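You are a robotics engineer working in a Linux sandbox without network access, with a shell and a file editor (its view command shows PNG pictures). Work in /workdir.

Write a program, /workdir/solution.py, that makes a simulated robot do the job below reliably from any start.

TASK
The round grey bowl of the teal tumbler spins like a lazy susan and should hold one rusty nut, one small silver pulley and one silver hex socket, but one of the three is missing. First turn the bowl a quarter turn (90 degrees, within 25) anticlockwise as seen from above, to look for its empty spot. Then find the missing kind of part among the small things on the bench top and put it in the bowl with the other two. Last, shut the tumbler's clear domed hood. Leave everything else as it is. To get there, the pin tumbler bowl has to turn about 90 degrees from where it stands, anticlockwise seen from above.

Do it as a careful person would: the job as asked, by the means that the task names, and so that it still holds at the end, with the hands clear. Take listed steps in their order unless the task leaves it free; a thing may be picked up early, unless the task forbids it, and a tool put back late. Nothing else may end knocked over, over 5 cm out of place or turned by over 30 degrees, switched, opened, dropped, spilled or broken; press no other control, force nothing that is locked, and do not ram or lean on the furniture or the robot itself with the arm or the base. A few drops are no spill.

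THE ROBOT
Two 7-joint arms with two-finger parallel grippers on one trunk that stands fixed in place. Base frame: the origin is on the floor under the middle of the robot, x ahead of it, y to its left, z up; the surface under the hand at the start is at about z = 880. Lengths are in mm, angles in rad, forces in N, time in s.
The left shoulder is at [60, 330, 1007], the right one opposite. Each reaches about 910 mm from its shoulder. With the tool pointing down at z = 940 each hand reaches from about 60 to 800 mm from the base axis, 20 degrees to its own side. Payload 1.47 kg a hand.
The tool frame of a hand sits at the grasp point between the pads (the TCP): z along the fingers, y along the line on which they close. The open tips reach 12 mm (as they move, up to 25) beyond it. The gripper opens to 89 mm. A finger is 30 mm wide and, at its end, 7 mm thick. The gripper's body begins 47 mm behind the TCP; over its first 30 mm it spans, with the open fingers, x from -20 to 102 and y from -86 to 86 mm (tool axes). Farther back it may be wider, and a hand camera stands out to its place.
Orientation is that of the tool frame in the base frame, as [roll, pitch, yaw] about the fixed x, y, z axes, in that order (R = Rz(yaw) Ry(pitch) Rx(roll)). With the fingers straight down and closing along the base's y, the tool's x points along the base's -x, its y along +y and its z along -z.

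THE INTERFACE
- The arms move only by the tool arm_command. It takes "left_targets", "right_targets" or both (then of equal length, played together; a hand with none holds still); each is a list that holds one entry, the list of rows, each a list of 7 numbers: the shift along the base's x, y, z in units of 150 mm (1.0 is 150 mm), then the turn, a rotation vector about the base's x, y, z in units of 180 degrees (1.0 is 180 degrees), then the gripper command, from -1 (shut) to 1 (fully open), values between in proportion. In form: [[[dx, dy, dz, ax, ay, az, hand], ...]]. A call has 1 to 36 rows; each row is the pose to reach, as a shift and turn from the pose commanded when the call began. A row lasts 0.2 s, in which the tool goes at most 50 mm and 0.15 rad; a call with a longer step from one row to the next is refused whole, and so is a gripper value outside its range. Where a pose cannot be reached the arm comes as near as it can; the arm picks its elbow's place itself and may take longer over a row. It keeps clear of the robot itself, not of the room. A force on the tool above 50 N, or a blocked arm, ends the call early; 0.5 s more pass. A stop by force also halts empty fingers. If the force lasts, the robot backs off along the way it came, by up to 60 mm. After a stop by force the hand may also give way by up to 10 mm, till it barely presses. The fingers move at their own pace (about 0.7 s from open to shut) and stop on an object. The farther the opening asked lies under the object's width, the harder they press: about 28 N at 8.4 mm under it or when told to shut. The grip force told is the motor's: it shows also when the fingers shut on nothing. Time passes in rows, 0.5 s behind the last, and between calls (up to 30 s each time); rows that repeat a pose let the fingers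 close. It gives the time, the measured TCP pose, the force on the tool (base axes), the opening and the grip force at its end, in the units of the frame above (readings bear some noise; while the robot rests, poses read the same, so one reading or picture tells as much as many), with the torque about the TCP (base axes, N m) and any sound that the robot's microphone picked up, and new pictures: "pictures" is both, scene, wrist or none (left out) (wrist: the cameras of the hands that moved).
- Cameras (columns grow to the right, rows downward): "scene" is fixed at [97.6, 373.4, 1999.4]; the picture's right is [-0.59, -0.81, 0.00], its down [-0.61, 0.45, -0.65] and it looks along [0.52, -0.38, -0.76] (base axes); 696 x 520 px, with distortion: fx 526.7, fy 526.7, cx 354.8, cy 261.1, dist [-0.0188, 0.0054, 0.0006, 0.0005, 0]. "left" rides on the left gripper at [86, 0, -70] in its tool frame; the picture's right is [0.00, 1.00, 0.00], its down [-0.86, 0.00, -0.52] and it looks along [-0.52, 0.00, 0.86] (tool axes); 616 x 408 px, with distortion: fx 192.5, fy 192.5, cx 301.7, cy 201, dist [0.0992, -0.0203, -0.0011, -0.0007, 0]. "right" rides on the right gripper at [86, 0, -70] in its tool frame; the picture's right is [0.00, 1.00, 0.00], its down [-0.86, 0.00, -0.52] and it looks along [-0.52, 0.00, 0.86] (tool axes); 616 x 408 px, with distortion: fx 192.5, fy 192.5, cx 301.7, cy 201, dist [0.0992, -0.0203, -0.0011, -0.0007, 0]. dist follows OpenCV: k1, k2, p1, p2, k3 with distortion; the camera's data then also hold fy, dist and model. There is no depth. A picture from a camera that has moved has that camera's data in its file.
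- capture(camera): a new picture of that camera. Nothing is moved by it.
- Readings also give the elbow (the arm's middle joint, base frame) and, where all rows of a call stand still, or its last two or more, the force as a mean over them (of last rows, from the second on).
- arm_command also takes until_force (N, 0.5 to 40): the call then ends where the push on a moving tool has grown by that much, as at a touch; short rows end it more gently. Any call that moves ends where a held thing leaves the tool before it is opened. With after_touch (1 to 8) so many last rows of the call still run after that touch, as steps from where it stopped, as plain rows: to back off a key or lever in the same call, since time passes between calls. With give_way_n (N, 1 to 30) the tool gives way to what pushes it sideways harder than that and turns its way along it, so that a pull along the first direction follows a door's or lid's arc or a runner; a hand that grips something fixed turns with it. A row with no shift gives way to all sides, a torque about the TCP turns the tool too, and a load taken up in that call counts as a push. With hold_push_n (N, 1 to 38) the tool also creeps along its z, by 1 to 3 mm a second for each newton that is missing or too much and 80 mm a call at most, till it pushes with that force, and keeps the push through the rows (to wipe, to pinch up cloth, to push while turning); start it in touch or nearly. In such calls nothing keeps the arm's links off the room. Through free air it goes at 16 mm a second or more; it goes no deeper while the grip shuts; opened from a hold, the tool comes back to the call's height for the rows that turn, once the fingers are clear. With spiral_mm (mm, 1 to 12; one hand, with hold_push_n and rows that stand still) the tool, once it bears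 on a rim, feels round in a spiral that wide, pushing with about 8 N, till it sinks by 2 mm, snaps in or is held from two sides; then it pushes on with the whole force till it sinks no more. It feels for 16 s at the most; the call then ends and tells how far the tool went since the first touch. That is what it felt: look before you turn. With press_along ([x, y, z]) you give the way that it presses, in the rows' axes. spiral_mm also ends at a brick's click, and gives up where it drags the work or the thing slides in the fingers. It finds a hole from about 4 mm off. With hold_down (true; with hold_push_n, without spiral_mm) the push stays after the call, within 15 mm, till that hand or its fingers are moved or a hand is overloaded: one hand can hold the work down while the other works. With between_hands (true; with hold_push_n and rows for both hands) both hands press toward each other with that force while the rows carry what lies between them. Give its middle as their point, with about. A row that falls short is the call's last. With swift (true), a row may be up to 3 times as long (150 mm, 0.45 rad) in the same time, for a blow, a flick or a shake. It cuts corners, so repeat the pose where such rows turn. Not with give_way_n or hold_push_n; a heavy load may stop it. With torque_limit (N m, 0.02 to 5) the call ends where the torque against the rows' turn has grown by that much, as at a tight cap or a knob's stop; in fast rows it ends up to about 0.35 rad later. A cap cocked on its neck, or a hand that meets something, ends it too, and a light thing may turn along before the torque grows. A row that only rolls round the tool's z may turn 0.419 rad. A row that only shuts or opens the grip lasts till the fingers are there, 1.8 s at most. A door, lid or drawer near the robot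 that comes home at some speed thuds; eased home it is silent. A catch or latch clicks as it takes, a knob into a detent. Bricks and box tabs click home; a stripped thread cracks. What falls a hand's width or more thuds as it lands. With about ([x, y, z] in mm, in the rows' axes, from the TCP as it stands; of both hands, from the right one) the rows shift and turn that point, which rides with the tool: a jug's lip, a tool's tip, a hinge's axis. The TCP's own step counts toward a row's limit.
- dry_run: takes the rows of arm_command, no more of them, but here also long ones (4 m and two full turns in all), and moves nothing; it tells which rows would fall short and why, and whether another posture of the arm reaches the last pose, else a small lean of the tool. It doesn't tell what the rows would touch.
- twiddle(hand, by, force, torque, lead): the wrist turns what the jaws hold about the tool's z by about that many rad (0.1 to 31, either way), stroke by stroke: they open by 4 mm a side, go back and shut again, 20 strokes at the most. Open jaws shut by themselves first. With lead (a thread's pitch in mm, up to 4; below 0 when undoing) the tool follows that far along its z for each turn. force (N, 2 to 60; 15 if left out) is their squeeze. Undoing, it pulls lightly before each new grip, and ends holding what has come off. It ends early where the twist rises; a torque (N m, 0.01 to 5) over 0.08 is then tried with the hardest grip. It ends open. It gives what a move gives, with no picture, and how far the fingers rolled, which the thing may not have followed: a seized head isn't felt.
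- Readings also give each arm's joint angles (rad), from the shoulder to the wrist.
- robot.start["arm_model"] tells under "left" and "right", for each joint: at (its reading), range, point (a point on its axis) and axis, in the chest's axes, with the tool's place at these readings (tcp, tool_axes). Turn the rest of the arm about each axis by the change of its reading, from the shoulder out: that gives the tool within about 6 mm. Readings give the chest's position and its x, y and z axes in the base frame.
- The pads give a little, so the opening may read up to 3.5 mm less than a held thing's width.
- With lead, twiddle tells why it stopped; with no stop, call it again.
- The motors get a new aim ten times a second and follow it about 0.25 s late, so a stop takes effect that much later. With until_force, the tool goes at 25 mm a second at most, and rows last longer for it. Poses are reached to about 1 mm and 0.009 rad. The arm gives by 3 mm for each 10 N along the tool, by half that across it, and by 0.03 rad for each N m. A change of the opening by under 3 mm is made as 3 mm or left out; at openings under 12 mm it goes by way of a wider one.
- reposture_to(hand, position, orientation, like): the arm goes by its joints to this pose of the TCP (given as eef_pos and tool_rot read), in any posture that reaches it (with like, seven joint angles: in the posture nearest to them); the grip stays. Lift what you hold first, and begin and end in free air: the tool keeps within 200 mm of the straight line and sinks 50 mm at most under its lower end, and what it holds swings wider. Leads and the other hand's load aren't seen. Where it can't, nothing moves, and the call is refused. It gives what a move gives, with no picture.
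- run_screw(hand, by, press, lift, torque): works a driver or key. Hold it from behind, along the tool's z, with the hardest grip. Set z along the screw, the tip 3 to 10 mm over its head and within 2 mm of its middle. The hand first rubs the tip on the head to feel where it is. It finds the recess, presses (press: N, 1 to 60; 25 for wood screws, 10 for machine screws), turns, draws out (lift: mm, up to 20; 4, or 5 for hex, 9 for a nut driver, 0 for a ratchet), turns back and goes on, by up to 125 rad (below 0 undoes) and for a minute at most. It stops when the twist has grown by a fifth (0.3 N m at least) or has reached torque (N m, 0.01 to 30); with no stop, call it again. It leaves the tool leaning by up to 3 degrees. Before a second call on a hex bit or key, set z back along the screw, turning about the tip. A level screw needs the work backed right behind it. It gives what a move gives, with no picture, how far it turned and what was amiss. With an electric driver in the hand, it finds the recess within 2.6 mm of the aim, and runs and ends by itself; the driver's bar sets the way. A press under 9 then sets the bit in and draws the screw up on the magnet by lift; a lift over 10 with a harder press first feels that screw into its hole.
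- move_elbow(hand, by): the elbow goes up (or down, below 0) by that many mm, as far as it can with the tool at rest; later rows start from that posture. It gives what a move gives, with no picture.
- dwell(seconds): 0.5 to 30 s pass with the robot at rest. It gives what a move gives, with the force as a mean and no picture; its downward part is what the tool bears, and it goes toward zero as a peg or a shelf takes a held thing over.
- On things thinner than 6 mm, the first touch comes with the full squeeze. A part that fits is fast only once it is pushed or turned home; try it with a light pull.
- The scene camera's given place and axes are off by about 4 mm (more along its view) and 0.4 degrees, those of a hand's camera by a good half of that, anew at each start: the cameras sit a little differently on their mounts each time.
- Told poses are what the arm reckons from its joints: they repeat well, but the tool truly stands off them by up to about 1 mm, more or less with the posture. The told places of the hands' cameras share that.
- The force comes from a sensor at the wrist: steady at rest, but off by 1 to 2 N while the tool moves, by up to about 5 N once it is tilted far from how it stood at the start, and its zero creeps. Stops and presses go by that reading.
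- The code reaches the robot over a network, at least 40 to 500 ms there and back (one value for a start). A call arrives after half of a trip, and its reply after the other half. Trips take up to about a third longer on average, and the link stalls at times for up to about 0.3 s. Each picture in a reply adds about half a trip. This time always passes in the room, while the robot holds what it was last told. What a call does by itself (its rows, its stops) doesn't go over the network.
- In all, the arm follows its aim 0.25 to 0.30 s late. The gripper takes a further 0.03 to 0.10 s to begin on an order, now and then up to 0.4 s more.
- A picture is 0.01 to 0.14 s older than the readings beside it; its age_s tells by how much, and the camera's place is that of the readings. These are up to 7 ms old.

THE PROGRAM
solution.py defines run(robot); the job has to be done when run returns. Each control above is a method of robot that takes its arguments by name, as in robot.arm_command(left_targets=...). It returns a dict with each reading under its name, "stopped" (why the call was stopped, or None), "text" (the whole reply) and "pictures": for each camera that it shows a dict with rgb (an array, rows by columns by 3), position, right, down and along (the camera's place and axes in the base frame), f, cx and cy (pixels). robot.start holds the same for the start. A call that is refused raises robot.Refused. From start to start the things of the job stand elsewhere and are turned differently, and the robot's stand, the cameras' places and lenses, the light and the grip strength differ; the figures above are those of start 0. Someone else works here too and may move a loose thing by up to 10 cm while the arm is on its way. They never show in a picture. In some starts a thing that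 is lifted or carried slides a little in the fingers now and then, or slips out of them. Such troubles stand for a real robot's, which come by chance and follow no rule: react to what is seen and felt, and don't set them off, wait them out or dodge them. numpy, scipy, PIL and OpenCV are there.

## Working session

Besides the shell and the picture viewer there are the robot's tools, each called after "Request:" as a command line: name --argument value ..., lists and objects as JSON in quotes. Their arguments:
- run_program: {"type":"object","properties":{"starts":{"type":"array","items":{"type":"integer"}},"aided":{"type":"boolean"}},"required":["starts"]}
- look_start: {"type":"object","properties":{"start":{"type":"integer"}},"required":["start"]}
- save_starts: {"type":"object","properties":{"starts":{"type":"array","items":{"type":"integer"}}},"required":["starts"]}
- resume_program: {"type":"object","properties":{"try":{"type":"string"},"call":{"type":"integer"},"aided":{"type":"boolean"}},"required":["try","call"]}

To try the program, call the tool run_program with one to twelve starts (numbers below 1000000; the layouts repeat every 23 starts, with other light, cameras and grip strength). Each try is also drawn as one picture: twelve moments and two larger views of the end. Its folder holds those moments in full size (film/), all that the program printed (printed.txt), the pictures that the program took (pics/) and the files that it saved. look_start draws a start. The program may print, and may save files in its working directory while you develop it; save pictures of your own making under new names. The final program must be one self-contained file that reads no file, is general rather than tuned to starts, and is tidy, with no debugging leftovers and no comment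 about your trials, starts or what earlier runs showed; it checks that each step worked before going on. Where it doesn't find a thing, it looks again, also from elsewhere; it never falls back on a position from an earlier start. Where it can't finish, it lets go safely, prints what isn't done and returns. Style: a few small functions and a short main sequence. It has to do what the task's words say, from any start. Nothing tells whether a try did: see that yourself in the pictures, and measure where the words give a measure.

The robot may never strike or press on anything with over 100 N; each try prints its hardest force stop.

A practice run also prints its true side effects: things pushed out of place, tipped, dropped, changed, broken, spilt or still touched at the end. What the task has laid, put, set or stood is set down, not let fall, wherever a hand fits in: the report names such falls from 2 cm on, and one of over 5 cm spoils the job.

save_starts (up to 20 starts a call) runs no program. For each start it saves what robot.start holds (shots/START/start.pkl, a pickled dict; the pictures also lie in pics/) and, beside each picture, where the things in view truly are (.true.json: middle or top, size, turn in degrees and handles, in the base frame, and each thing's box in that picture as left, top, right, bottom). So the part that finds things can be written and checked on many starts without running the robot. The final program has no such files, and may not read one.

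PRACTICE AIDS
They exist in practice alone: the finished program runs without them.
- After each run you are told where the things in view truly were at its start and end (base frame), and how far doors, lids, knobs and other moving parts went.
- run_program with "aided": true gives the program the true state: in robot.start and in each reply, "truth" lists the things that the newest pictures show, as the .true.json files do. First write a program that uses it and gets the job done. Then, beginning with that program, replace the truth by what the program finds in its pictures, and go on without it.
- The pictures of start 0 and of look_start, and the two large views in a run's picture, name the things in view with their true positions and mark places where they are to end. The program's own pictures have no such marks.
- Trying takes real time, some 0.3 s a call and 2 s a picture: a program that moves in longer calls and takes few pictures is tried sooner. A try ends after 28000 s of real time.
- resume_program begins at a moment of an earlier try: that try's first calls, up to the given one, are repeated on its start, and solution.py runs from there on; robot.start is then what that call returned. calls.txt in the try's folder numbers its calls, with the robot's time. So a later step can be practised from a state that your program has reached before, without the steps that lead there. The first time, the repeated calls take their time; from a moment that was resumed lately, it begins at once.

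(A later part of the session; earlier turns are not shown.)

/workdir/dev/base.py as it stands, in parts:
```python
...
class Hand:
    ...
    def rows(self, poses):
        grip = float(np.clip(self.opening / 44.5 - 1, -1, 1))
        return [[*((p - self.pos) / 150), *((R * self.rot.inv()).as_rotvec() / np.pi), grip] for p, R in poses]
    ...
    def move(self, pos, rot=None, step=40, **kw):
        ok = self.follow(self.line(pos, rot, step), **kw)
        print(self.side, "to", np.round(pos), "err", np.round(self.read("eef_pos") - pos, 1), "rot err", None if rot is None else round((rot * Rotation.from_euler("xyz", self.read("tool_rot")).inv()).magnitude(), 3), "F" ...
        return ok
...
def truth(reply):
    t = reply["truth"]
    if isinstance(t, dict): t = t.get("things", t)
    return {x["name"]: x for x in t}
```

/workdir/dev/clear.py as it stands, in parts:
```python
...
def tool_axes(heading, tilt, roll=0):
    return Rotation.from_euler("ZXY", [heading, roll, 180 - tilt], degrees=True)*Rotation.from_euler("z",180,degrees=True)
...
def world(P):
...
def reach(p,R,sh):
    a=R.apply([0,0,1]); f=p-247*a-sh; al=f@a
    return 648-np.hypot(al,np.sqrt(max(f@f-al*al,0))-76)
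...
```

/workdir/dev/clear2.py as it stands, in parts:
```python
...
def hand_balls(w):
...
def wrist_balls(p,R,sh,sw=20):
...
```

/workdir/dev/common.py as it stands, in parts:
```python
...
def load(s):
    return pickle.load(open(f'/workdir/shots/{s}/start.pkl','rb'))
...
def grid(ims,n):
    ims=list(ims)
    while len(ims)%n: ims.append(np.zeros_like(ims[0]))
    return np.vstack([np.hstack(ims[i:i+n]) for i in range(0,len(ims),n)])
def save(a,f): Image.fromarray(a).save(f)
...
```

```bash
cd /workdir && cat dev/common.py dev/base.py dev/clear.py dev/clear2.py
```

```text
import pickle, json, glob, numpy as np, cv2
from PIL import Image, ImageDraw
def load(s):
    return pickle.load(open(f'/workdir/shots/{s}/start.pkl','rb'))
def truth(s):
    return {t['name']:t for t in json.load(open(f'/workdir/shots/{s}/pics/000_scene.true.json'))['things']}
def Kd(p):
    K=np.array([[p['f'],0,p['cx']],[0,p.get('fy',p['f']),p['cy']],[0,0,1.]]); return K,np.array(p['dist'],float)
def Rc(p): return np.array([p['right'],p['down'],p['along']],float)
def proj(p,X):
    X=np.atleast_2d(np.array(X,float)); c=(X-np.array(p['position']))@Rc(p).T
    x,y=c[:,0]/c[:,2],c[:,1]/c[:,2]; k1,k2,p1,p2,k3=p['dist']; r2=x*x+y*y
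    g=1+k1*r2+k2*r2*r2+k3*r2**3
    xd=x*g+2*p1*x*y+p2*(r2+2*x*x); yd=y*g+p1*(r2+2*y*y)+2*p2*x*y
    return np.c_[p['f']*xd+p['cx'],p.get('fy',p['f'])*yd+p['cy']]
def ray(p,uv):
    K,D=Kd(p); n=cv2.undistortPointsIter(np.array(uv,float).reshape(-1,1,2),K,D,None,None,(3,50,1e-9)).reshape(-1,2)
    d=np.c_[n,np.ones(len(n))]@Rc(p); return d/np.linalg.norm(d,axis=1)[:,None]
def onplane(p,uv,val,ax=2):
    d=ray(p,uv); o=np.array(p['position']); t=(val-o[ax])/d[:,ax]; return o+d*t[:,None]
def crop(p,X,half,out):
    u,v=proj(p,X)[0]; s=out/(2*half)
    M=np.array([[s,0,out/2-s*u],[0,s,out/2-s*v]])
    return cv2.warpAffine(p['rgb'],M,(out,out),flags=cv2.INTER_CUBIC)
def grid(ims,n):
    ims=list(ims)
    while len(ims)%n: ims.append(np.zeros_like(ims[0]))
    return np.vstack([np.hstack(ims[i:i+n]) for i in range(0,len(ims),n)])
def save(a,f): Image.fromarray(a).save(f)
def pic(path):
    p=json.load(open(path.replace('.png','.json'))); p['rgb']=np.array(Image.open(path).convert('RGB'))
    for k in('position','right','down','along','dist'): p[k]=np.array(p[k],float)
    return p
def zoom(p,box,s):
    x0,y0,x1,y1=box
    M=np.array([[s,0,-s*x0],[0,s,-s*y0]],float)
    return cv2.warpAffine(p['rgb'],M,(int((x1-x0)*s),int((y1-y0)*s)),flags=cv2.INTER_CUBIC)
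def ortho(p,x0,x1,y0,y1,z,res=1.0):
    xs=np.arange(x1,x0,-res); ys=np.arange(y1,y0,-res)
    X,Y=np.meshgrid(xs,ys,indexing='ij'); uv=proj(p,np.c_[X.ravel(),Y.ravel(),np.full(X.size,z)]).reshape(*X.shape,2).astype(np.float32)
    return cv2.remap(p['rgb'],uv[...,0],uv[...,1],cv2.INTER_CUBIC)
def tri(pp):
    A=np.zeros((3,3));r=np.zeros(3);L=[]
    for p,uv in pp:
        d=ray(p,[uv])[0]; o=p['position']; M=np.eye(3)-np.outer(d,d);A+=M;r+=M@o;L.append((M,o))
    X=np.linalg.solve(A,r); return X,[round(float(np.linalg.norm(M@(X-o))),1) for M,o in L]
from scipy.spatial.transform import Rotation
def fk(m,q,chest=np.array([0,0,1006.9])):
    """joint points, axes, tcp, tool axes (columns)"""
    R=np.eye(3); t=np.zeros(3); P=[];A=[]
    for p,a,q0,qq in zip(m['point'],m['axis'],m['at'],q):
        p=R@np.array(p)+t; a=R@np.array(a); a/=np.linalg.norm(a); P.append(p+chest);A.append(a)
        S=Rotation.from_rotvec(a*(qq-q0)).as_matrix(); R=S@R; t=S@(t-p)+p
    return np.array(P),np.array(A),R@np.array(m['tcp'])+t+chest,R@np.array(m['tool_axes']).T
import numpy as np, cv2, pickle
from scipy.spatial.transform import Rotation, Slerp

def tool_axes(heading, tilt, flipped=True):
    R = Rotation.from_euler("ZY", [heading, 180 - tilt], degrees=True)
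    return R * Rotation.from_euler("z", 180, degrees=True) if flipped else R

class Hand:
    def __init__(self, robot, side):
        self.robot, self.side = robot, side
        self.opening = 89.0
        self.last = robot.start
        self.sync()
    def sync(self):
        self.pos = self.read("eef_pos"); self.rot = Rotation.from_euler("xyz", self.read("tool_rot"))
    def read(self, key): return np.array(self.last[f"{self.side}_{key}"], float)
    def rows(self, poses):
        grip = float(np.clip(self.opening / 44.5 - 1, -1, 1))
        return [[*((p - self.pos) / 150), *((R * self.rot.inv()).as_rotvec() / np.pi), grip] for p, R in poses]
    def follow(self, poses, **kw):
        for i in range(0, len(poses), 36):
            self.last = self.robot.arm_command(**{f"{self.side}_targets": [self.rows(poses[i:i+36])]}, **kw)
            if self.last["stopped"]:
                print("STOPPED", self.last["stopped"]); self.sync(); return False
            self.pos, self.rot = poses[i:i+36][-1]
        return True
    def line(self, pos, rot=None, step=40):
        pos = np.array(pos, float); rot = self.rot if rot is None else rot
        turn = (rot * self.rot.inv()).as_rotvec()
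        n = int(max(np.linalg.norm(pos - self.pos) / step, np.linalg.norm(turn) / 0.13)) + 1
        return [(self.pos + (pos - self.pos) * t, Rotation.from_rotvec(turn * t) * self.rot) for t in np.arange(1, n + 1) / n]
    def move(self, pos, rot=None, step=40, **kw):
        ok = self.follow(self.line(pos, rot, step), **kw)
        print(self.side, "to", np.round(pos), "err", np.round(self.read("eef_pos") - pos, 1), "rot err", None if rot is None else round((rot * Rotation.from_euler("xyz", self.read("tool_rot")).inv()).magnitude(), 3), "F", self.read("wrist_force"), "q", self.read("joint angles"), "elbow", self.read("elbow"), "t", self.last["time_s"])
        return ok
    def grip(self, opening):
        self.opening = opening
        self.follow([(self.pos, self.rot)])
        print(self.side, "grip", opening, self.read("grip_width"), self.read("grasp_force"), "F", self.read("wrist_force"), self.read("ft_torque"))
    def look(self, cam=None):
        cam = cam or self.side
        r = self.robot.capture(camera=cam)
        return r["pictures"][cam]
def truth(reply):
    t = reply["truth"]
    if isinstance(t, dict): t = t.get("things", t)
    return {x["name"]: x for x in t}
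import numpy as np
from scipy.spatial.transform import Rotation
def tool_axes(heading, tilt, roll=0):
    return Rotation.from_euler("ZXY", [heading, roll, 180 - tilt], degrees=True)*Rotation.from_euler("z",180,degrees=True)
def hand_points(w):
    K = 53.5 + 0.4 * w
    rings = [(25, -15, 15, w/2+7), (13,-15,15,w/2+12), (-18,-15,15,w/2+12), (-43,-7,7,K), (-50,-7,7,K), (-68,-7,7,52)]
    body = [(-47,-20,26,45),(-55,-21,27,50),(-100,-28,30,50),(-145,-33,33,43)]
    box = [(-82,-57,-33,20),(-120,-57,-33,20)]
    cam = [(-62,92,94,14),(-77,71,107,14),(-96,84,86,14),(-130,28,40,6)]
    P=[]
    for part in (rings,body,box,cam):
        for a,b in zip(part,part[1:]):
            for z,x0,x1,y in np.linspace(a,b,int(abs(a[0]-b[0])/6)+2):
                for x in np.linspace(x0,x1,4):
                    P+= [(x,y,z),(x,-y,z)]
                if part is not rings:
                    for yy in (-y/2,0,y/2): P+=[(x0,yy,z),(x1,yy,z)]
    for z in np.arange(-150,-295,-12):
        for a in np.arange(0,6.28,0.4): P.append((44*np.cos(a),44*np.sin(a),z))
    return np.array(P,float)
def box(P,lo,hi):
    q=np.maximum(np.array(lo)-P,P-np.array(hi))
    return np.linalg.norm(np.maximum(q,0),axis=-1)+np.minimum(q.max(-1),0)
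def world(P):
    d=dict(base=box(P,(-104,-110,880),(116,110,970)),back=box(P,(102,-110,880),(116,110,1101)),shaker=box(P,(-114,-510,880),(126,-250,1128)),
      dial=box(P,(-131,-78,908),(-104,-46,940)),can=box(P,(-293,-634,880),(-185,-526,1002)),oven=box(P,(-130,262,880),(150,620,1175)))
    r=np.hypot(P[...,0],P[...,1]); z=P[...,2]
    d['bowl']=np.hypot(np.maximum(np.abs(r-(81-(1040-np.minimum(z,1040))*0.176))-2,0),np.maximum(z-1040,0))
    H=Rotation.from_euler('y',-110,degrees=True).apply((P-[106,0,1101]).reshape(-1,3)).reshape(P.shape)
    rr=np.hypot(np.minimum(H[...,0]+102,0),H[...,1])
    d['hood']=np.linalg.norm([np.maximum(np.abs(rr-108)-2,0),np.maximum(np.abs(H[...,2]+66)-66,0),np.maximum(H[...,0],0)],axis=0)
    return d
def reach(p,R,sh):
    a=R.apply([0,0,1]); f=p-247*a-sh; al=f@a
    return 648-np.hypot(al,np.sqrt(max(f@f-al*al,0))-76)
if __name__=='__main__':
    L={0:(614,130,-33,-157),5:(614,80,-4,-166),15:(614,130,-74,-189),20:(714,80,78,-185),22:(664,30,-91,-209),12:(664,80,-110,-199),16:(614,130,-111,-183),9:(664,180,-168,-368),11:(714,130,-206,-53),7:(714,80,-185,-91),18:(664,80,-180,-107)}
    H=hand_points(35)
    for s,(bx,by,x,y) in L.items():
        res=[]
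        for roll in (0,-8,8):
          for h in range(-60,150,5):
            for t in range(0,65,5):
                R=tool_axes(h,t,roll)
                p=np.array([x,y,902.])-R.apply([0,0,15])
                m=reach(p+[bx,by,0],R,np.array([60,-330,1007]))
                if m<8: continue
                d=world(R.apply(H)+p); k=min(d,key=lambda k:d[k].min())
                res.append((round(float(d[k].min()),1),h,t,roll,k,round(m)))
        res.sort(reverse=True)
        print(s,'all',res[0],'| roll0',[r for r in res if r[3]==0][0],'| tilt>=35',[r for r in res if r[3]==0 and 45>=r[2]>=35][0])
    for bx,by in ((614,130),(714,130),(664,180),(714,80)):
      for name,sh in (('R',-330),('L',330)):
        for t in (15,25,30,35,40,45):
            res=[]
            for h in range(-60,70,5):
                R=tool_axes(h,t); p=np.array([-14,14,976+22.])-R.apply([0,0,15])
                m=reach(p+[bx,by,0],R,np.array([60,sh,1007]))
                d=world(R.apply(H)+p); d.pop('base'); k=min(d,key=lambda k:d[k].min())
                if m>8: res.append((round(float(d[k].min()),1),h,k,round(m)))
            print((bx,by),name,t,max(res) if res else None,end='; ')
        print()
import numpy as np, sys
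sys.path.insert(0,'/workdir/dev')
from clear import *
def hand_balls(w):
    g,k=w/2,46.5+0.4*w
    rods=[((-11,g+4,21),(-11,g+8,-16),4),((11,g+4,21),(11,g+8,-16),4),((0,g+7,-22),(0,k,-46),7.5),
      ((-8,38,-59),(-21,31,-145),12),((14,38,-59),(21,31,-145),12),((3,0,-70),(0,0,-120),24),((-45,10,-92),(-45,10,-110),14),
      ((89,0,-79),(89,0,-79),21),((80,0,-88),(30,0,-128),7),((0,40,-160),(0,52,-160),10),((0,0,-180),(0,0,-250),40)]
    B=[]
    for a,b,r in rods:
        for p in np.linspace(a,b,int(np.linalg.norm(np.subtract(a,b))/r)+1+(a!=b)):
            B+=[(*p,r),(p[0],-p[1],p[2],r)]
    return np.unique(np.array(B),axis=0)
ang=np.arange(0,6.28,np.pi/4)
def wrist_balls(p,R,sh,sw=20):
    a=R.apply([0,0,1]); F=p-247*a; u=sh-F; u-=a*(u@a); u/=np.linalg.norm(u); out=[]
    for s in (-sw,sw):
        v=Rotation.from_rotvec(a*np.radians(s)).apply(u); W=F+76*v; n=np.cross(v,a)*np.sign(-sh[1])*-1
        f=(sh-W)/np.linalg.norm(sh-W)
        ring=30*(np.outer(np.cos(ang),a)+np.outer(np.sin(ang),v))
        for c in (W-52*n,W+10*n,W+70*n,W+70*n+50*f): out.append(np.c_[c+ring,np.full(8,10)])
        out.append([[*(F+38*v+25*a),38]])
    return np.vstack(out)
if __name__=='__main__':
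    R=tool_axes(0,0); sh=np.array([60,-330,1007.]); print('outer side check', wrist_balls(np.array([500,-330,900.]),R,sh,0)[16:24,1].mean())
    L={0:(614,130,-33,-157),5:(614,80,-4,-166),15:(614,130,-74,-189),20:(714,80,78,-185),22:(664,30,-91,-209),12:(664,80,-110,-199),'a':(614,130,30,-180),'b':(714,130,0,-200),'c':(664,130,-50,-215),'d':(664,130,-50,-140)}
    H=hand_balls(33); print(len(H))
    for s,(bx,by,x,y) in L.items():
        res=[]; sh=np.array([60-bx,-330-by,1007.])
        for zg in (902,908):
         for roll in (0,-6,6,-12,12):
          for h in range(-90,150,6):
            for t in range(0,65,6):
                R=tool_axes(h,t,roll)
                p=np.array([x,y,zg])-R.apply([0,0,15])
                m=reach(p,R,sh)
                if m<10: continue
                Bl=np.vstack([np.c_[R.apply(H[:,:3])+p,H[:,3]],wrist_balls(p,R,sh)])
                d=world(Bl[:,:3]); d['bench']=Bl[:,2]-870; d={k:v-Bl[:,3] for k,v in d.items()}; k=min(d,key=lambda k:d[k].min())
                res.append((round(float(d[k].min()),1),h,t,roll,zg,k,int(d[k].argmin()),round(m)))
        res.sort(reverse=True)
        print(s,(x,y))
        for zg in (902,908):
            print('   ',[[r for r in res if abs(r[3])==ro and r[4]==zg][0] for ro in (0,6,12)])
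```

View /workdir/start0/pics/000_scene.png

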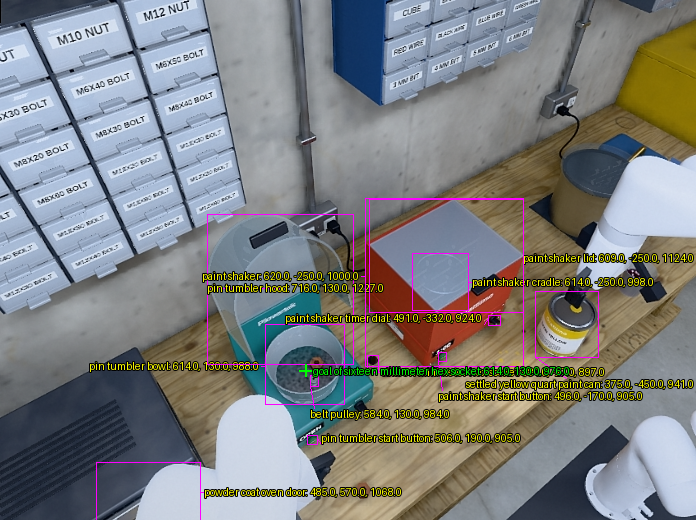

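```bash
cd /workdir && cat dev/e2.py dev/e3.py && ls runs/* runs/*/pics && sed -i 's/n=np.cross(v,a)\*np.sign(-sh\[1\])\*-1/n=np.cross(v,a)*side/; s/def wrist_balls(p,R,sh,sw=20)/def wrist_balls(p,R,sh,sw=20,side=1)/' dev/clear2.py && time python dev/clear2.py
```

```text
def rim_pose(B, phi):
    turn = Rotation.from_euler("z", phi, degrees=True)
    return B + turn.apply([80.5, 0, 1036]), turn * Rotation.from_euler("y", 10, degrees=True) * tool_axes(90, 0)
def tab_pose(B, ang):
    tilt = 55 + 25 * ang / 110
    R = tool_axes(0, tilt)
    return B + [106, 0, 1101] + Rotation.from_euler("y", ang, degrees=True).apply([-227, 0, -118]) - R.apply([0, 0, 7]), R
def run(robot):
    T = truth(robot.start)
    B = np.array(T["pin tumbler bowl"]["centre"]) * [1, 1, 0]
    L, R = Hand(robot, "left"), Hand(robot, "right")
    R.move([327, -300, 1230], tool_axes(-90, 0, False))
    R.move([327, -300, 1230], tool_axes(0, 0, True))
    L.move([380, 130, 1150], tool_axes(-90, 0, True))
    R.move([380, -60, 1150], tool_axes(75, 90, True))
    for w in (89, 60, 45, 35, 25, 0):
        L.grip(w); R.look(); L.look()
    L.grip(35)
    L.move([380, 130, 1150], tool_axes(0, 0, True)); R.look()
    R.move([327, -300, 1230], tool_axes(0, 35, True))
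    L.grip(89)
    for a0, a1 in ((150, 195), (150, 195)):
        L.move(B + [-200, 0, 1180], tool_axes(0, 60, True)); L.look()
        L.opening = 30
        p, Q = rim_pose(B, a0)
        L.move(p - Q.apply([0, 0, 70]) + [-80, 0, 0], Q)
        L.move(p - Q.apply([0, 0, 70]), Q)
        L.move(p, Q, step=20); L.look()
        L.grip(0); L.look("scene")
        for k in range(3):
            L.follow([rim_pose(B, a) for a in np.linspace(a0 + 15 * k + 3, a0 + 15 * k + 15, 5)])
            print("F", L.read("wrist_force"), L.read("ft_torque"), L.read("grip_width"), L.read("joint angles"))
        L.look("scene")
        print(truth(robot.capture(camera="scene"))["pin tumbler bowl"]["now"])
        L.grip(30)
        p, Q = rim_pose(B, a1)
        L.move(p - Q.apply([0, 0, 70]), Q)
        L.move(p - Q.apply([0, 0, 70]) + [-80, 0, 0], Q)
        print(truth(robot.capture(camera="scene"))["pin tumbler bowl"]["now"])
        L.opening = 89
    L.move(B + [-200, 0, 1180], tool_axes(0, 60, True)); L.look()
    p, Q = tab_pose(B, 110)
    L.move(p - Q.apply([0, 0, 180]), Q)
    L.move(p - Q.apply([0, 0, 60]), Q); L.look()
    L.move(p, Q, step=15); L.look()
    L.grip(0); L.look()
    for a in range(110, 0, -10):
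        L.follow([tab_pose(B, x) for x in np.linspace(a - 2.5, a - 10, 4)])
        print(a - 10, "F", L.read("wrist_force"), L.read("ft_torque"), L.read("grip_width"), L.read("joint angles"), truth(robot.capture(camera="left")).get("pin tumbler hood", {}).get("now"), [l for l in L.last["text"].split("\n") if "sound" in l or "heard" in l])
    print(L.last["text"]); L.look("scene")
    L.grip(89)
    L.move(L.pos - L.rot.apply([0, 0, 100])); L.look()
    L.move(B + [-250, 0, 1150]); L.look()
def tab_pose(B, ang):
    tilt = 55 + 25 * ang / 110
    R = tool_axes(0, tilt)
    return B + [106, 0, 1101] + Rotation.from_euler("y", ang, degrees=True).apply([-225, 0, -118]) - R.apply([0, 0, 5]), R
def run(robot):
    T = truth(robot.start)
    B = np.array(T["pin tumbler bowl"]["centre"]) * [1, 1, 0]
    L, R = Hand(robot, "left"), Hand(robot, "right")
    log = []
    def snap(h, name):
        r = robot.capture(camera=h.side)
        log.append(dict(name=name, pic=r["pictures"][h.side], r={k: v for k, v in r.items() if k != "pictures"}))
    R.move([327, -300, 1230], tool_axes(-90, 0, False))
    R.move([327, -300, 1230], tool_axes(0, 0, True))
    L.opening = 35
    L.move([380, 170, 1030], tool_axes(0, 0, False))
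    R.move([380, -90, 1080], tool_axes(75, 110, True))
    for h in (0, 90, 135, 180):
        L.move([380, 170, 1030], tool_axes(h, 0, False)); snap(R, f"hand{h}")
    R.move([360, -250, 1200], tool_axes(0, 45, True))
    L.move([330, 330, 1200], tool_axes(0, 40, True))
    R.move(B + [-230, -180, 1170], tool_axes(0, 50, True)); snap(R, "gap0")
    R.move(B + [-130, -180, 1170], tool_axes(0, 45, True)); snap(R, "gap1")
    R.opening = 35
    R.move(B + [-130, -180, 1050], tool_axes(0, 50, True)); snap(R, "gap2")
    R.move(B + [-50, -180, 1050], tool_axes(0, 45, True)); snap(R, "gap3")
    R.move(B + [20, -180, 1020], tool_axes(0, 45, True)); snap(R, "gap4")
    # knuckle against the shaker, then the tumbler
    R.move(B + [-40, -172, 1000], tool_axes(0, 45, True))
    R.move(B + [-40, -200, 1000], step=3, until_force=2); print("shaker touch", R.read("eef_pos") - B, R.read("grip_width"))
    R.move(B + [-40, -172, 1000])
    R.move(B + [-40, -160, 1000])
    R.move(B + [-40, -160, 900], step=3, until_force=2); print("base top touch", R.read("eef_pos") - B)
    R.move(B + [-40, -172, 1000])
    R.grip(0)
    R.move(B + [-40, -180, 915])
    R.move(B + [-40, -140, 915], step=3, until_force=2); print("base side touch", R.read("eef_pos") - B)
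    R.move(B + [-40, -180, 915])
    R.move(B + [-40, -220, 915], step=3, until_force=2); print("shaker low touch", R.read("eef_pos") - B)
    R.move(B + [-40, -180, 915])
    R.move(B + [-40, -180, 880], step=3, until_force=2); print("bench touch", R.read("eef_pos") - B)
    R.move(B + [-40, -180, 1000])
    R.move(B + [-230, -180, 1100])
    R.move([300, -330, 1200])
    L.opening = 89
    L.move(B + [-200, 0, 1180], tool_axes(0, 60, True)); snap(L, "bowl")
    print({k: v for k, v in truth(log[-1]["r"]).items() if k in ("pin tumbler", "belt pulley") or "nut" in k})
    p, Q = tab_pose(B, 110)
    L.move(p - Q.apply([0, 0, 180]), Q)
    L.move(p - Q.apply([0, 0, 60]), Q)
    L.move(p, Q, step=15)
    L.grip(66)
    for a in range(110, 0, -10):
        L.follow([tab_pose(B, x) for x in np.linspace(a - 2.5, a - 10, 4)] if a > 10 else [tab_pose(B, x) for x in np.linspace(9, 0, 10)])
        print(a - 10, "F", L.read("wrist_force"), L.read("ft_torque"), L.read("grip_width"), L.read("grasp_force"), truth(robot.capture(camera="left")).get("pin tumbler hood", {}).get("now"), [l for l in L.last["text"].split("\n") if "heard" in l])
    L.follow([tab_pose(B, x) for x in np.linspace(-0.5, -4, 8)], until_force=8)
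    print(L.read("wrist_force"), L.read("eef_pos") - tab_pose(B, 0)[0], L.last["text"].split("\n")[-4:])
    L.grip(89)
    L.move(L.pos - L.rot.apply([0, 0, 100])); L.look()
    pickle.dump(log, open("log.pkl", "wb"))
runs/003_start2:
calls.txt
film
film.png
pics
printed.txt
solution.py

runs/003_start2/pics:
000_left.json
000_left.png
000_right.json
000_right.png
000_scene.json
000_scene.png
002_left.json
002_left.png
004_left.json
004_left.png
005_scene.json
005_scene.png
012_left.json
012_left.png
014_left.json
014_left.png
015_scene.json
015_scene.png
017_left.json
017_left.png
020_left.json
020_left.png
023_left.json
023_left.png
024_scene.json
024_scene.png
027_left.json
027_left.png
032_right.json
032_right.png
034_right.json
034_right.png
035_scene.json
035_scene.png
036_left.json
036_left.png
038_right.json
038_right.png
039_left.json
039_left.png
041_right.json
041_right.png
042_scene.json
042_scene.png
043_left.json
043_left.png

runs/004_start2:
calls.txt
film
film.png
pics
printed.txt
solution.py

runs/004_start2/pics:
000_left.json
000_left.png
000_right.json
000_right.png
000_scene.json
000_scene.png
008_right.json
008_right.png
009_left.json
009_left.png
011_right.json
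011_right.png
012_left.json
012_left.png
014_right.json
014_right.png
015_left.json
015_left.png
018_right.json
018_right.png
019_left.json
019_left.png
021_right.json
021_right.png
022_left.json
022_left.png
024_right.json
024_right.png
025_left.json
025_left.png
029_right.json
029_right.png
034_left.json
034_left.png
039_left.json
039_left.png
041_scene.json
041_scene.png
046_scene.json
046_scene.png
047_scene.json
047_scene.png
051_scene.json
051_scene.png
053_left.json
053_left.png
058_left.json
058_left.png
060_scene.json
060_scene.png
065_scene.json
065_scene.png
066_scene.json
066_scene.png
070_scene.json
070_scene.png
072_left.json
072_left.png
076_left.json
076_left.png
078_left.json
078_left.png
081_left.json
081_left.png
083_left.json
083_left.png
085_left.json
085_left.png
087_left.json
087_left.png
090_left.json
090_left.png
092_left.json
092_left.png
094_left.json
094_left.png
097_left.json
097_left.png
099_left.json
099_left.png
101_left.json
101_left.png
104_left.json
104_left.png
106_left.json
106_left.png
107_scene.json
107_scene.png
110_left.json
110_left.png
113_left.json
113_left.png

runs/005_start20:
calls.txt
film
film.png
log.pkl
pics
printed.txt
solution.py

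runs/005_start20/pics:
000_left.json
000_left.png
000_right.json
000_right.png
000_scene.json
000_scene.png
008_right.json
008_right.png
010_right.json
010_right.png
013_right.json
013_right.png
015_right.json
015_right.png
020_right.json
020_right.png
023_right.json
023_right.png
025_right.json
025_right.png
027_right.json
027_right.png
030_right.json
030_right.png
053_left.json
053_left.png
061_left.json
061_left.png
063_left.json
063_left.png
065_left.json
065_left.png
068_left.json
068_left.png
070_left.json
070_left.png
072_left.json
072_left.png
075_left.json
075_left.png
077_left.json
077_left.png
079_left.json
079_left.png
082_left.json
082_left.png
084_left.json
084_left.png
089_left.json
089_left.png
outer side check -400.0
125
0 (-33, -157)
    [(5.8, 24, 60, 0, 902, 'shaker', 15, 307), (4.2, 24, 60, -6, 902, 'base', 46, 307), (7.9, 30, 54, -12, 902, 'base', 46, 301)]
    [(5.8, 24, 60, 0, 908, 'shaker', 15, 308), (4.2, 24, 60, -6, 908, 'base', 46, 307), (7.9, 30, 54, -12, 908, 'base', 46, 301)]
5 (-4, -166)
    [(1.3, 18, 60, 0, 902, 'shaker', 11, 308), (5.3, 18, 60, -6, 902, 'base', 46, 308), (4.0, 30, 36, -12, 902, 'shaker', 67, 260)]
    [(1.3, 18, 60, 0, 908, 'shaker', 11, 309), (5.3, 18, 60, -6, 908, 'base', 46, 308), (4.0, 30, 36, -12, 908, 'shaker', 67, 259)]
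15 (-74, -189)
    [(12.0, -6, 60, 0, 902, 'shaker', 68, 323), (12.1, -6, 60, -6, 902, 'base', 46, 315), (12.2, -18, 42, 12, 902, 'bench', 31, 296)]
    [(12.0, -6, 60, 0, 908, 'shaker', 68, 323), (12.1, -6, 60, -6, 908, 'base', 46, 315), (12.9, -12, 54, 12, 908, 'base', 46, 322)]
20 (78, -185)
    [(-1.9, -12, 60, 0, 902, 'base', 46, 125), (-1.3, -30, 42, 6, 902, 'shaker', 149, 72), (0.3, -18, 60, 12, 902, 'base', 6, 128)]
    [(-1.9, -12, 60, 0, 908, 'base', 46, 126), (-1.2, -30, 42, 6, 908, 'shaker', 149, 71), (0.6, -18, 60, 12, 908, 'shaker', 141, 128)]
22 (-91, -209)
    [(14.7, -12, 60, 0, 902, 'shaker', 84, 355), (14.1, -18, 42, -6, 902, 'bench', 30, 295), (13.3, -24, 30, -12, 902, 'bench', 30, 229)]
    [(14.7, -12, 60, 0, 908, 'shaker', 84, 355), (15.5, -12, 60, -6, 908, 'shaker', 84, 348), (15.5, -12, 48, -12, 908, 'shaker', 31, 313)]
12 (-110, -199)
    [(17.3, -6, 30, 0, 902, 'bench', 30, 278), (16.0, -6, 24, -6, 902, 'bench', 30, 243), (14.0, -6, 24, -12, 902, 'bench', 30, 229)]
    [(22.7, -6, 36, 0, 908, 'bench', 30, 297), (21.2, -6, 30, -6, 908, 'bench', 30, 264), (19.3, -6, 30, -12, 908, 'bench', 30, 250)]
a (30, -180)
    [(2.8, 0, 60, 0, 902, 'base', 46, 248), (2.0, 6, 54, -6, 902, 'shaker', 69, 242), (3.7, -12, 48, 12, 902, 'shaker', 141, 228)]
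    [(2.8, 0, 60, 0, 908, 'base', 46, 248), (2.1, -6, 48, 6, 908, 'shaker', 148, 227), (4.2, -12, 48, 12, 908, 'shaker', 141, 227)]
b (0, -200)
    [(8.7, -30, 36, 0, 902, 'shaker', 69, 94), (11.0, -30, 30, -6, 902, 'base', 46, 61), (7.2, -30, 48, 12, 902, 'shaker', 69, 145)]
    [(10.2, -36, 30, 0, 908, 'shaker', 142, 68), (11.0, -30, 30, -6, 908, 'base', 46, 60), (7.2, -30, 48, 12, 908, 'shaker', 69, 144)]
c (-50, -215)
    [(7.6, -42, 42, 0, 902, 'shaker', 84, 159), (8.6, -30, 60, -6, 902, 'shaker', 84, 203), (7.7, -42, 54, 12, 902, 'shaker', 84, 199)]
    [(7.6, -42, 42, 0, 908, 'shaker', 84, 158), (8.6, -30, 60, -6, 908, 'shaker', 84, 203), (7.8, -42, 30, -12, 908, 'shaker', 84, 98)]
d (-50, -140)
    [(3.1, 36, 60, 0, 902, 'base', 83, 270), (3.6, 30, 60, 6, 902, 'base', 83, 271), (4.6, 24, 60, 12, 902, 'base', 49, 271)]
    [(3.1, 36, 60, 0, 908, 'base', 83, 271), (3.6, 30, 60, 6, 908, 'base', 83, 272), (7.9, -84, 6, 12, 908, 'base', 45, 100)]
real	0m16.019s
user	0m16.089s
sys	0m0.060s
```

```bash
cd /workdir && cat > dev/clear3.py <<'EOF'
import sys; sys.path.insert(0,'/workdir/dev')
from clear2 import *
L={0:(614,130,-33,-157),5:(614,80,-4,-166),15:(614,130,-74,-189),20:(714,80,78,-185),22:(664,30,-91,-209),12:(664,80,-110,-199),16:(614,130,-111,-183)}
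H=hand_balls(31)
for s,(bx,by,x,y) in L.items():
    sh=np.array([60-bx,-330-by,1007.]); print(s,(x,y))
    for t in (0,10,20,30,40,45,50,55,60):
        res=[]
        for h in range(-100,100,2):
            R=tool_axes(h,t,0); zg=888+10*np.cos(np.radians(t))+15*np.sin(np.radians(t))
            p=np.array([x,y,zg])-R.apply([0,0,15])
            m=reach(p,R,sh)
            if m<10: continue
            Bl=np.vstack([np.c_[R.apply(H[:,:3])+p,H[:,3]],wrist_balls(p,R,sh)])
            d=world(Bl[:,:3]); d={k:v-Bl[:,3] for k,v in d.items()}; k=min(d,key=lambda k:d[k].min())
            res.append((round(float(d[k].min()),1),h,k,np.round(H[d[k].argmin()]).tolist() if d[k].argmin()<len(H) else 'wrist',round(m)))
        print('   t',t,max(res) if res else None)
EOF
python dev/clear3.py; python - <<'EOF'
import sys; sys.path.insert(0,'/workdir/dev')
from common import *
s=load(0); print(s.keys()); print(s['arm_model']['right'])
EOF
```

```text
0 (-33, -157)
   t 0 (-21.8, 98, 'shaker', 'wrist', 100)
   t 10 (-4.9, -68, 'shaker', 'wrist', 91)
   t 20 (-9.0, -70, 'bowl', [-19.0, -32.0, -134.0, 12.0], 79)
   t 30 (-3.7, 22, 'base', [0.0, -59.0, -46.0, 8.0], 232)
   t 40 (-2.4, 20, 'base', [0.0, -59.0, -46.0, 8.0], 266)
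   t 45 (1.0, 22, 'base', [0.0, -59.0, -46.0, 8.0], 281)
   t 50 (4.7, 24, 'base', [0.0, -59.0, -46.0, 8.0], 294)
   t 55 (6.0, 24, 'base', [0.0, -59.0, -46.0, 8.0], 302)
   t 60 (5.8, 24, 'shaker', [-14.0, 34.0, -102.0, 12.0], 308)
5 (-4, -166)
   t 0 (-21.8, 98, 'shaker', 'wrist', 100)
   t 10 (-10.2, -48, 'shaker', 'wrist', 114)
   t 20 (-4.3, -58, 'bowl', [-21.0, -31.0, -145.0, 12.0], 109)
   t 30 (-11.4, -2, 'base', [0.0, -59.0, -46.0, 8.0], 220)
   t 40 (-1.0, 12, 'base', [0.0, -59.0, -46.0, 8.0], 266)
   t 45 (-2.0, 10, 'base', [0.0, -59.0, -46.0, 8.0], 279)
   t 50 (0.6, 12, 'base', [0.0, -59.0, -46.0, 8.0], 292)
   t 55 (3.5, 16, 'shaker', [0.0, 52.0, -160.0, 10.0], 303)
   t 60 (5.3, 16, 'shaker', [0.0, 59.0, -46.0, 8.0], 308)
15 (-74, -189)
   t 0 (-14.4, 98, 'shaker', 'wrist', 149)
   t 10 (1.5, -32, 'shaker', 'wrist', 170)
   t 20 (11.0, -34, 'base', [0.0, -59.0, -46.0, 8.0], 187)
   t 30 (6.4, -16, 'shaker', [0.0, 59.0, -46.0, 8.0], 239)
   t 40 (5.7, -10, 'shaker', [0.0, 59.0, -46.0, 8.0], 276)
   t 45 (6.4, -8, 'shaker', [0.0, 59.0, -46.0, 8.0], 293)
   t 50 (8.8, -8, 'base', [0.0, -59.0, -46.0, 8.0], 303)
   t 55 (10.3, -8, 'base', [0.0, -59.0, -46.0, 8.0], 311)
   t 60 (12.5, -6, 'shaker', [0.0, 53.0, -42.0, 8.0], 323)
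20 (78, -185)
   t 0 None
   t 10 None
   t 20 (-18.2, -22, 'shaker', 'wrist', 11)
   t 30 (-15.7, -28, 'shaker', 'wrist', 32)
   t 40 (-3.2, -24, 'shaker', 'wrist', 65)
   t 45 (-3.3, -22, 'base', [0.0, -59.0, -46.0, 8.0], 80)
   t 50 (-3.4, -18, 'shaker', 'wrist', 98)
   t 55 (-3.3, -16, 'shaker', 'wrist', 111)
   t 60 (-1.1, -12, 'base', [0.0, -59.0, -46.0, 8.0], 126)
22 (-91, -209)
   t 0 (-16.9, 58, 'shaker', 'wrist', 164)
   t 10 (-6.7, -22, 'shaker', [89.0, -0.0, -79.0, 21.0], 200)
   t 20 (-0.9, -24, 'shaker', [89.0, -0.0, -79.0, 21.0], 233)
   t 30 (8.7, -22, 'shaker', [89.0, -0.0, -79.0, 21.0], 267)
   t 40 (14.7, -18, 'shaker', [11.0, 20.0, 21.0, 4.0], 302)
   t 45 (14.9, -16, 'shaker', [11.0, 20.0, 21.0, 4.0], 319)
   t 50 (15.4, -12, 'shaker', [0.0, 35.0, -30.0, 8.0], 338)
   t 55 (15.8, -10, 'shaker', [11.0, 20.0, 21.0, 4.0], 351)
   t 60 (16.2, -8, 'shaker', [11.0, 20.0, 21.0, 4.0], 362)
12 (-110, -199)
   t 0 (-5.9, 64, 'shaker', 'wrist', 162)
   t 10 (5.0, -20, 'shaker', [14.0, 38.0, -59.0, 12.0], 196)
   t 20 (14.1, -18, 'shaker', [89.0, -0.0, -79.0, 21.0], 230)
   t 30 (22.7, -14, 'shaker', [89.0, -0.0, -79.0, 21.0], 267)
   t 40 (25.7, -10, 'shaker', [11.0, 20.0, 21.0, 4.0], 302)
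   t 45 (25.9, -8, 'shaker', [11.0, 22.0, 2.0, 4.0], 319)
   t 50 (26.1, -8, 'shaker', [11.0, 21.0, 6.0, 4.0], 330)
   t 55 (26.1, -6, 'shaker', [11.0, 22.0, 2.0, 4.0], 344)
   t 60 (26.2, -6, 'shaker', [11.0, 21.0, 6.0, 4.0], 351)
16 (-111, -183)
   t 0 (-8.0, 98, 'shaker', 'wrist', 176)
   t 10 (9.2, -6, 'shaker', [0.0, 59.0, -46.0, 8.0], 212)
   t 20 (17.3, -6, 'base', [0.0, -59.0, -46.0, 8.0], 247)
   t 30 (25.7, -4, 'shaker', [0.0, 59.0, -46.0, 8.0], 282)
   t 40 (33.7, -6, 'base', [0.0, -59.0, -46.0, 8.0], 307)
   t 45 (37.1, -6, 'base', [0.0, -53.0, -42.0, 8.0], 319)
   t 50 (39.4, -4, 'shaker', [0.0, 47.0, -38.0, 8.0], 334)
   t 55 (41.9, -4, 'shaker', [11.0, 22.0, 2.0, 4.0], 343)
   t 60 (42.1, -4, 'shaker', [11.0, 22.0, 2.0, 4.0], 350)
dict_keys(['stopped', 'text', 'time_s', 'left_eef_pos', 'left_tool_rot', 'left_wrist_force', 'left_ft_torque', 'left_grip_width', 'left_grasp_force', 'left_joint angles', 'left_elbow', 'right_eef_pos', 'right_tool_rot', 'right_wrist_force', 'right_ft_torque', 'right_grip_width', 'right_grasp_force', 'right_joint angles', 'right_elbow', 'chest position', 'chest axes', 'pictures', 'arm_model'])
{'at': [1.05086, -0.69988, -0.49655, 1.72945, -0.34941, 2.02528, -2.64173], 'range': [[-3.05433, 3.05433], [-2.02458, 2.05949], [-3.05433, 3.05433], [-0.05236, 3.15905], [-3.05433, 3.05433], [-1.65806, 3.10669], [-3.05433, 3.05433]], 'point': [[60.0, -330.0, 0.0], [60.0, -330.0, 0.0], [-33.8, -493.8, 224.1], [5.5, -475.6, 253.9], [260.3, -366.5, 469.5], [260.3, -366.5, 469.5], [327.0, -330.2, 372.4]], 'axis': [[0.0, 0.0, 1.0], [-0.8678, 0.4968, 0.0], [-0.32, -0.559, 0.7649], [-0.582, 0.7531, 0.3069], [0.7888, 0.4309, 0.4384], [-0.4791, 0.8778, -0.0009], [-0.0002, -0.0011, -1.0]], 'slides': [False, False, False, False, False, False, False], 'tcp':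 [327.0, -330.4, 222.6], 'tool_axes': [[-1.0, 0.0003, 0.0002], [0.0003, 1.0, -0.0011], [-0.0002, -0.0011, -1.0]]}
```

```bash
cd /workdir && python - <<'EOF'
import sys; sys.path.insert(0,'/workdir/dev')
from common import *
log=pickle.load(open('runs/005_start20/log.pkl','rb'))
print([l['name'] for l in log])
ims=[l['pic']['rgb'] for l in log]
save(grid([ims[i] for i in (1,4,5,6,8,9)],2),'dev/a.png')
EOF
```

```text
['hand0', 'hand90', 'hand135', 'hand180', 'gap0', 'gap1', 'gap2', 'gap3', 'gap4', 'bowl']
```

View /workdir/dev/a.png

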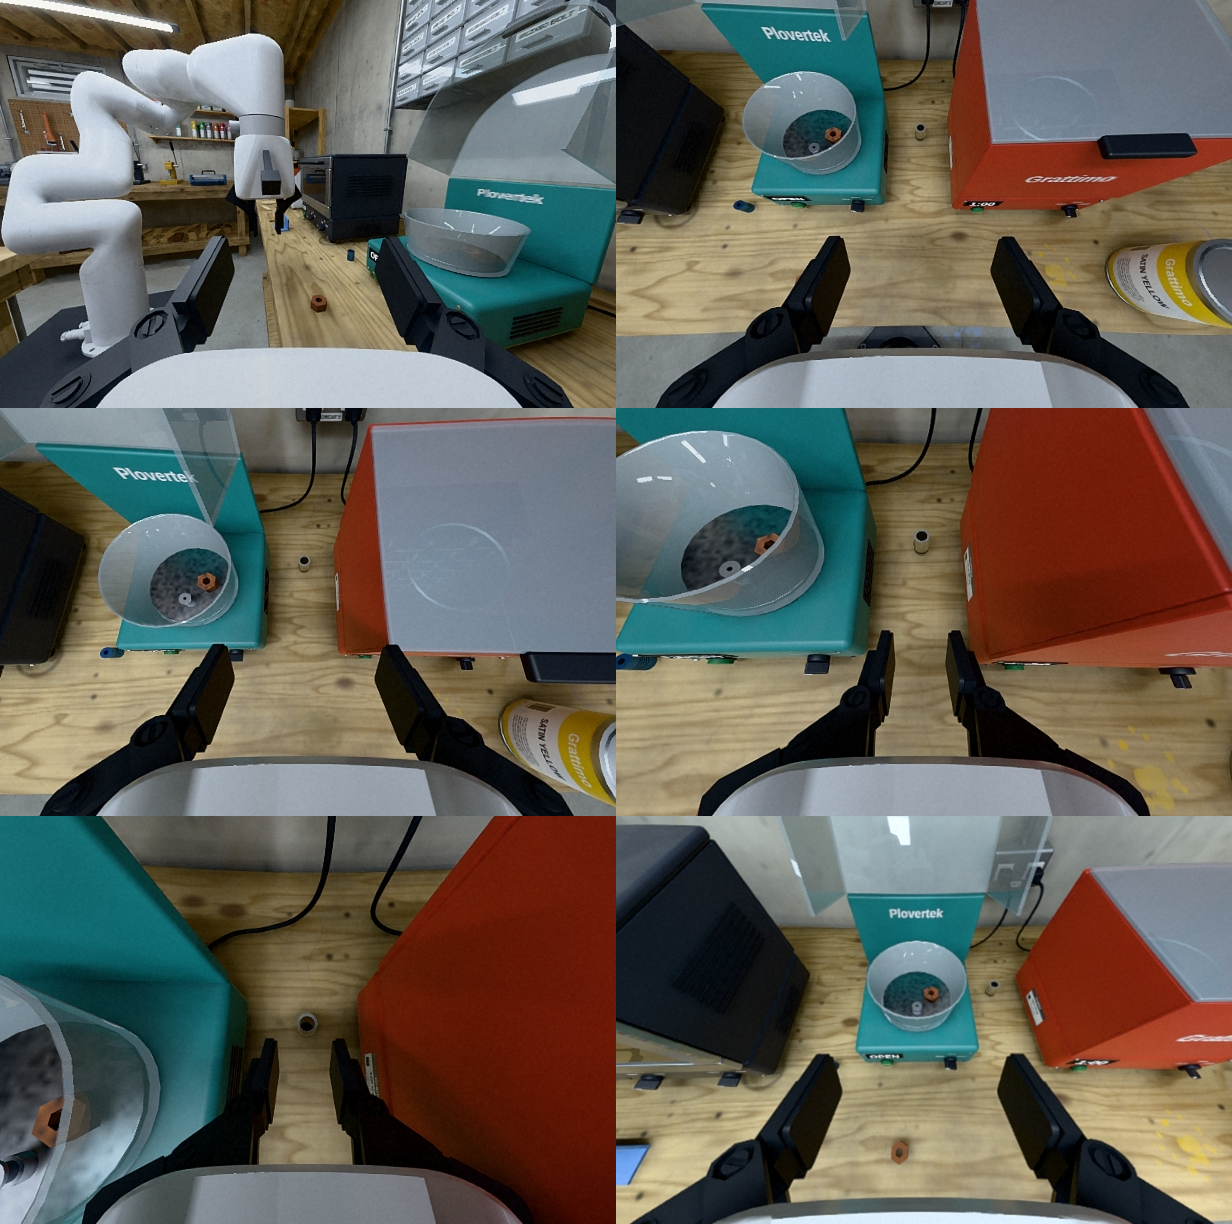

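```bash
cd /workdir && sed -e 's/sh=np.array(\[60-bx,-330-by,1007.\])/sh=np.array([60-bx,330-by,1007.])/; s/wrist_balls(p,R,sh)/wrist_balls(p,R,sh,20,-1)/' dev/clear3.py > dev/clear4.py && python dev/clear4.py
cat > dev/e4.py <<'EOF'
def run(robot):
    T = truth(robot.start)
    B = np.array(T["pin tumbler bowl"]["centre"]) * [1, 1, 0]
    L = Hand(robot, "left")
    L.move([327, 330, 1230], tool_axes(90, 0, False))
    L.move([327, 330, 1230], tool_axes(0, 0, True))
    L.move(B + [-200, 0, 1180], tool_axes(0, 60, True))
    for tgt in ([(B + [-200, -185, 1000], tool_axes(0, 60)), (B + [65, -185, 990], tool_axes(0, 60)), (B + [65, -185, 913], tool_axes(0, 60))],
                [(B + [-200, -185, 1000], tool_axes(0, 0)), (B + [65, -185, 990], tool_axes(0, 0)), (B + [65, -185, 913], tool_axes(0, 0))],
                [(B + [-400, -185, 1000], tool_axes(0, 60))]):
        r = robot.dry_run(left_targets=[L.rows(tgt)])
        print({k: v for k, v in r.items() if k != "truth"})
EOF
cat dev/base.py dev/e4.py > solution.py
```

```text
0 (-33, -157)
   t 0 (1.9, -52, 'shaker', [89.0, -0.0, -79.0, 21.0], 72)
   t 10 (6.6, 48, 'bowl', [89.0, -0.0, -79.0, 21.0], 77)
   t 20 (4.1, 36, 'base', [0.0, -59.0, -46.0, 8.0], 99)
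   t 30 (-1.9, 24, 'base', [0.0, -59.0, -46.0, 8.0], 137)
   t 40 (-2.4, 20, 'base', [0.0, -59.0, -46.0, 8.0], 164)
   t 45 (1.0, 22, 'base', [0.0, -59.0, -46.0, 8.0], 166)
   t 50 (4.7, 24, 'base', [0.0, -59.0, -46.0, 8.0], 166)
   t 55 (6.0, 24, 'base', [0.0, -59.0, -46.0, 8.0], 171)
   t 60 (5.8, 24, 'shaker', [-14.0, 34.0, -102.0, 12.0], 174)
5 (-4, -166)
   t 0 (-10.6, 70, 'hood', 'wrist', 16)
   t 10 (-2.4, 54, 'hood', 'wrist', 13)
   t 20 (2.2, 24, 'shaker', [0.0, 52.0, -160.0, 10.0], 57)
   t 30 (-0.1, 16, 'shaker', [0.0, 52.0, -160.0, 10.0], 92)
   t 40 (-1.0, 12, 'base', [0.0, -59.0, -46.0, 8.0], 121)
   t 45 (-2.0, 10, 'base', [0.0, -59.0, -46.0, 8.0], 136)
   t 50 (0.6, 12, 'base', [0.0, -59.0, -46.0, 8.0], 139)
   t 55 (3.5, 16, 'shaker', [0.0, 52.0, -160.0, 10.0], 133)
   t 60 (5.3, 16, 'shaker', [0.0, 59.0, -46.0, 8.0], 138)
15 (-74, -189)
   t 0 (8.4, 42, 'base', [89.0, -0.0, -79.0, 21.0], 85)
   t 10 (6.5, -28, 'shaker', [0.0, 59.0, -46.0, 8.0], 131)
   t 20 (11.0, -34, 'base', [0.0, -59.0, -46.0, 8.0], 176)
   t 30 (6.4, -16, 'shaker', [0.0, 59.0, -46.0, 8.0], 207)
   t 40 (5.7, -10, 'shaker', [0.0, 59.0, -46.0, 8.0], 231)
   t 45 (6.4, -8, 'shaker', [0.0, 59.0, -46.0, 8.0], 241)
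   t 50 (8.8, -8, 'base', [0.0, -59.0, -46.0, 8.0], 252)
   t 55 (10.3, -8, 'base', [0.0, -59.0, -46.0, 8.0], 261)
   t 60 (12.5, -6, 'shaker', [0.0, 53.0, -42.0, 8.0], 264)
20 (78, -185)
   t 0 None
   t 10 None
   t 20 None
   t 30 None
   t 40 (2.7, -10, 'base', [0.0, -59.0, -46.0, 8.0], 11)
   t 45 (3.4, -6, 'shaker', [0.0, 59.0, -46.0, 8.0], 19)
   t 50 (3.8, -6, 'shaker', [0.0, 59.0, -46.0, 8.0], 30)
   t 55 (3.7, -6, 'base', [0.0, -59.0, -46.0, 8.0], 40)
   t 60 (3.4, -6, 'base', [0.0, -59.0, -46.0, 8.0], 47)
22 (-91, -209)
   t 0 None
   t 10 (-6.7, -22, 'shaker', [89.0, -0.0, -79.0, 21.0], 26)
   t 20 (-0.9, -24, 'shaker', [89.0, -0.0, -79.0, 21.0], 68)
   t 30 (8.7, -22, 'shaker', [89.0, -0.0, -79.0, 21.0], 104)
   t 40 (14.7, -18, 'shaker', [11.0, 20.0, 21.0, 4.0], 131)
   t 45 (14.9, -16, 'shaker', [11.0, 20.0, 21.0, 4.0], 141)
   t 50 (15.4, -12, 'shaker', [0.0, 35.0, -30.0, 8.0], 145)
   t 55 (15.8, -10, 'shaker', [11.0, 20.0, 21.0, 4.0], 150)
   t 60 (16.2, -8, 'shaker', [11.0, 20.0, 21.0, 4.0], 153)
12 (-110, -199)
   t 0 (3.4, 52, 'shaker', [-21.0, 31.0, -145.0, 12.0], 37)
   t 10 (5.0, -20, 'shaker', [14.0, 38.0, -59.0, 12.0], 80)
   t 20 (14.1, -18, 'shaker', [89.0, -0.0, -79.0, 21.0], 120)
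   t 30 (22.7, -14, 'shaker', [89.0, -0.0, -79.0, 21.0], 153)
   t 40 (25.7, -10, 'shaker', [11.0, 20.0, 21.0, 4.0], 177)
   t 45 (25.9, -8, 'shaker', [11.0, 22.0, 2.0, 4.0], 186)
   t 50 (26.1, -8, 'shaker', [11.0, 21.0, 6.0, 4.0], 197)
   t 55 (26.1, -6, 'shaker', [11.0, 22.0, 2.0, 4.0], 201)
   t 60 (26.2, -6, 'shaker', [11.0, 21.0, 6.0, 4.0], 208)
16 (-111, -183)
   t 0 (10.9, -22, 'base', [0.0, -59.0, -46.0, 8.0], 116)
   t 10 (9.2, -6, 'shaker', [0.0, 59.0, -46.0, 8.0], 154)
   t 20 (17.3, -6, 'base', [0.0, -59.0, -46.0, 8.0], 190)
   t 30 (25.7, -4, 'shaker', [0.0, 59.0, -46.0, 8.0], 221)
   t 40 (33.7, -6, 'base', [0.0, -59.0, -46.0, 8.0], 253)
   t 45 (37.1, -6, 'base', [0.0, -53.0, -42.0, 8.0], 265)
   t 50 (39.4, -4, 'shaker', [0.0, 47.0, -38.0, 8.0], 271)
   t 55 (41.9, -4, 'shaker', [11.0, 22.0, 2.0, 4.0], 280)
   t 60 (42.1, -4, 'shaker', [11.0, 22.0, 2.0, 4.0], 287)
```

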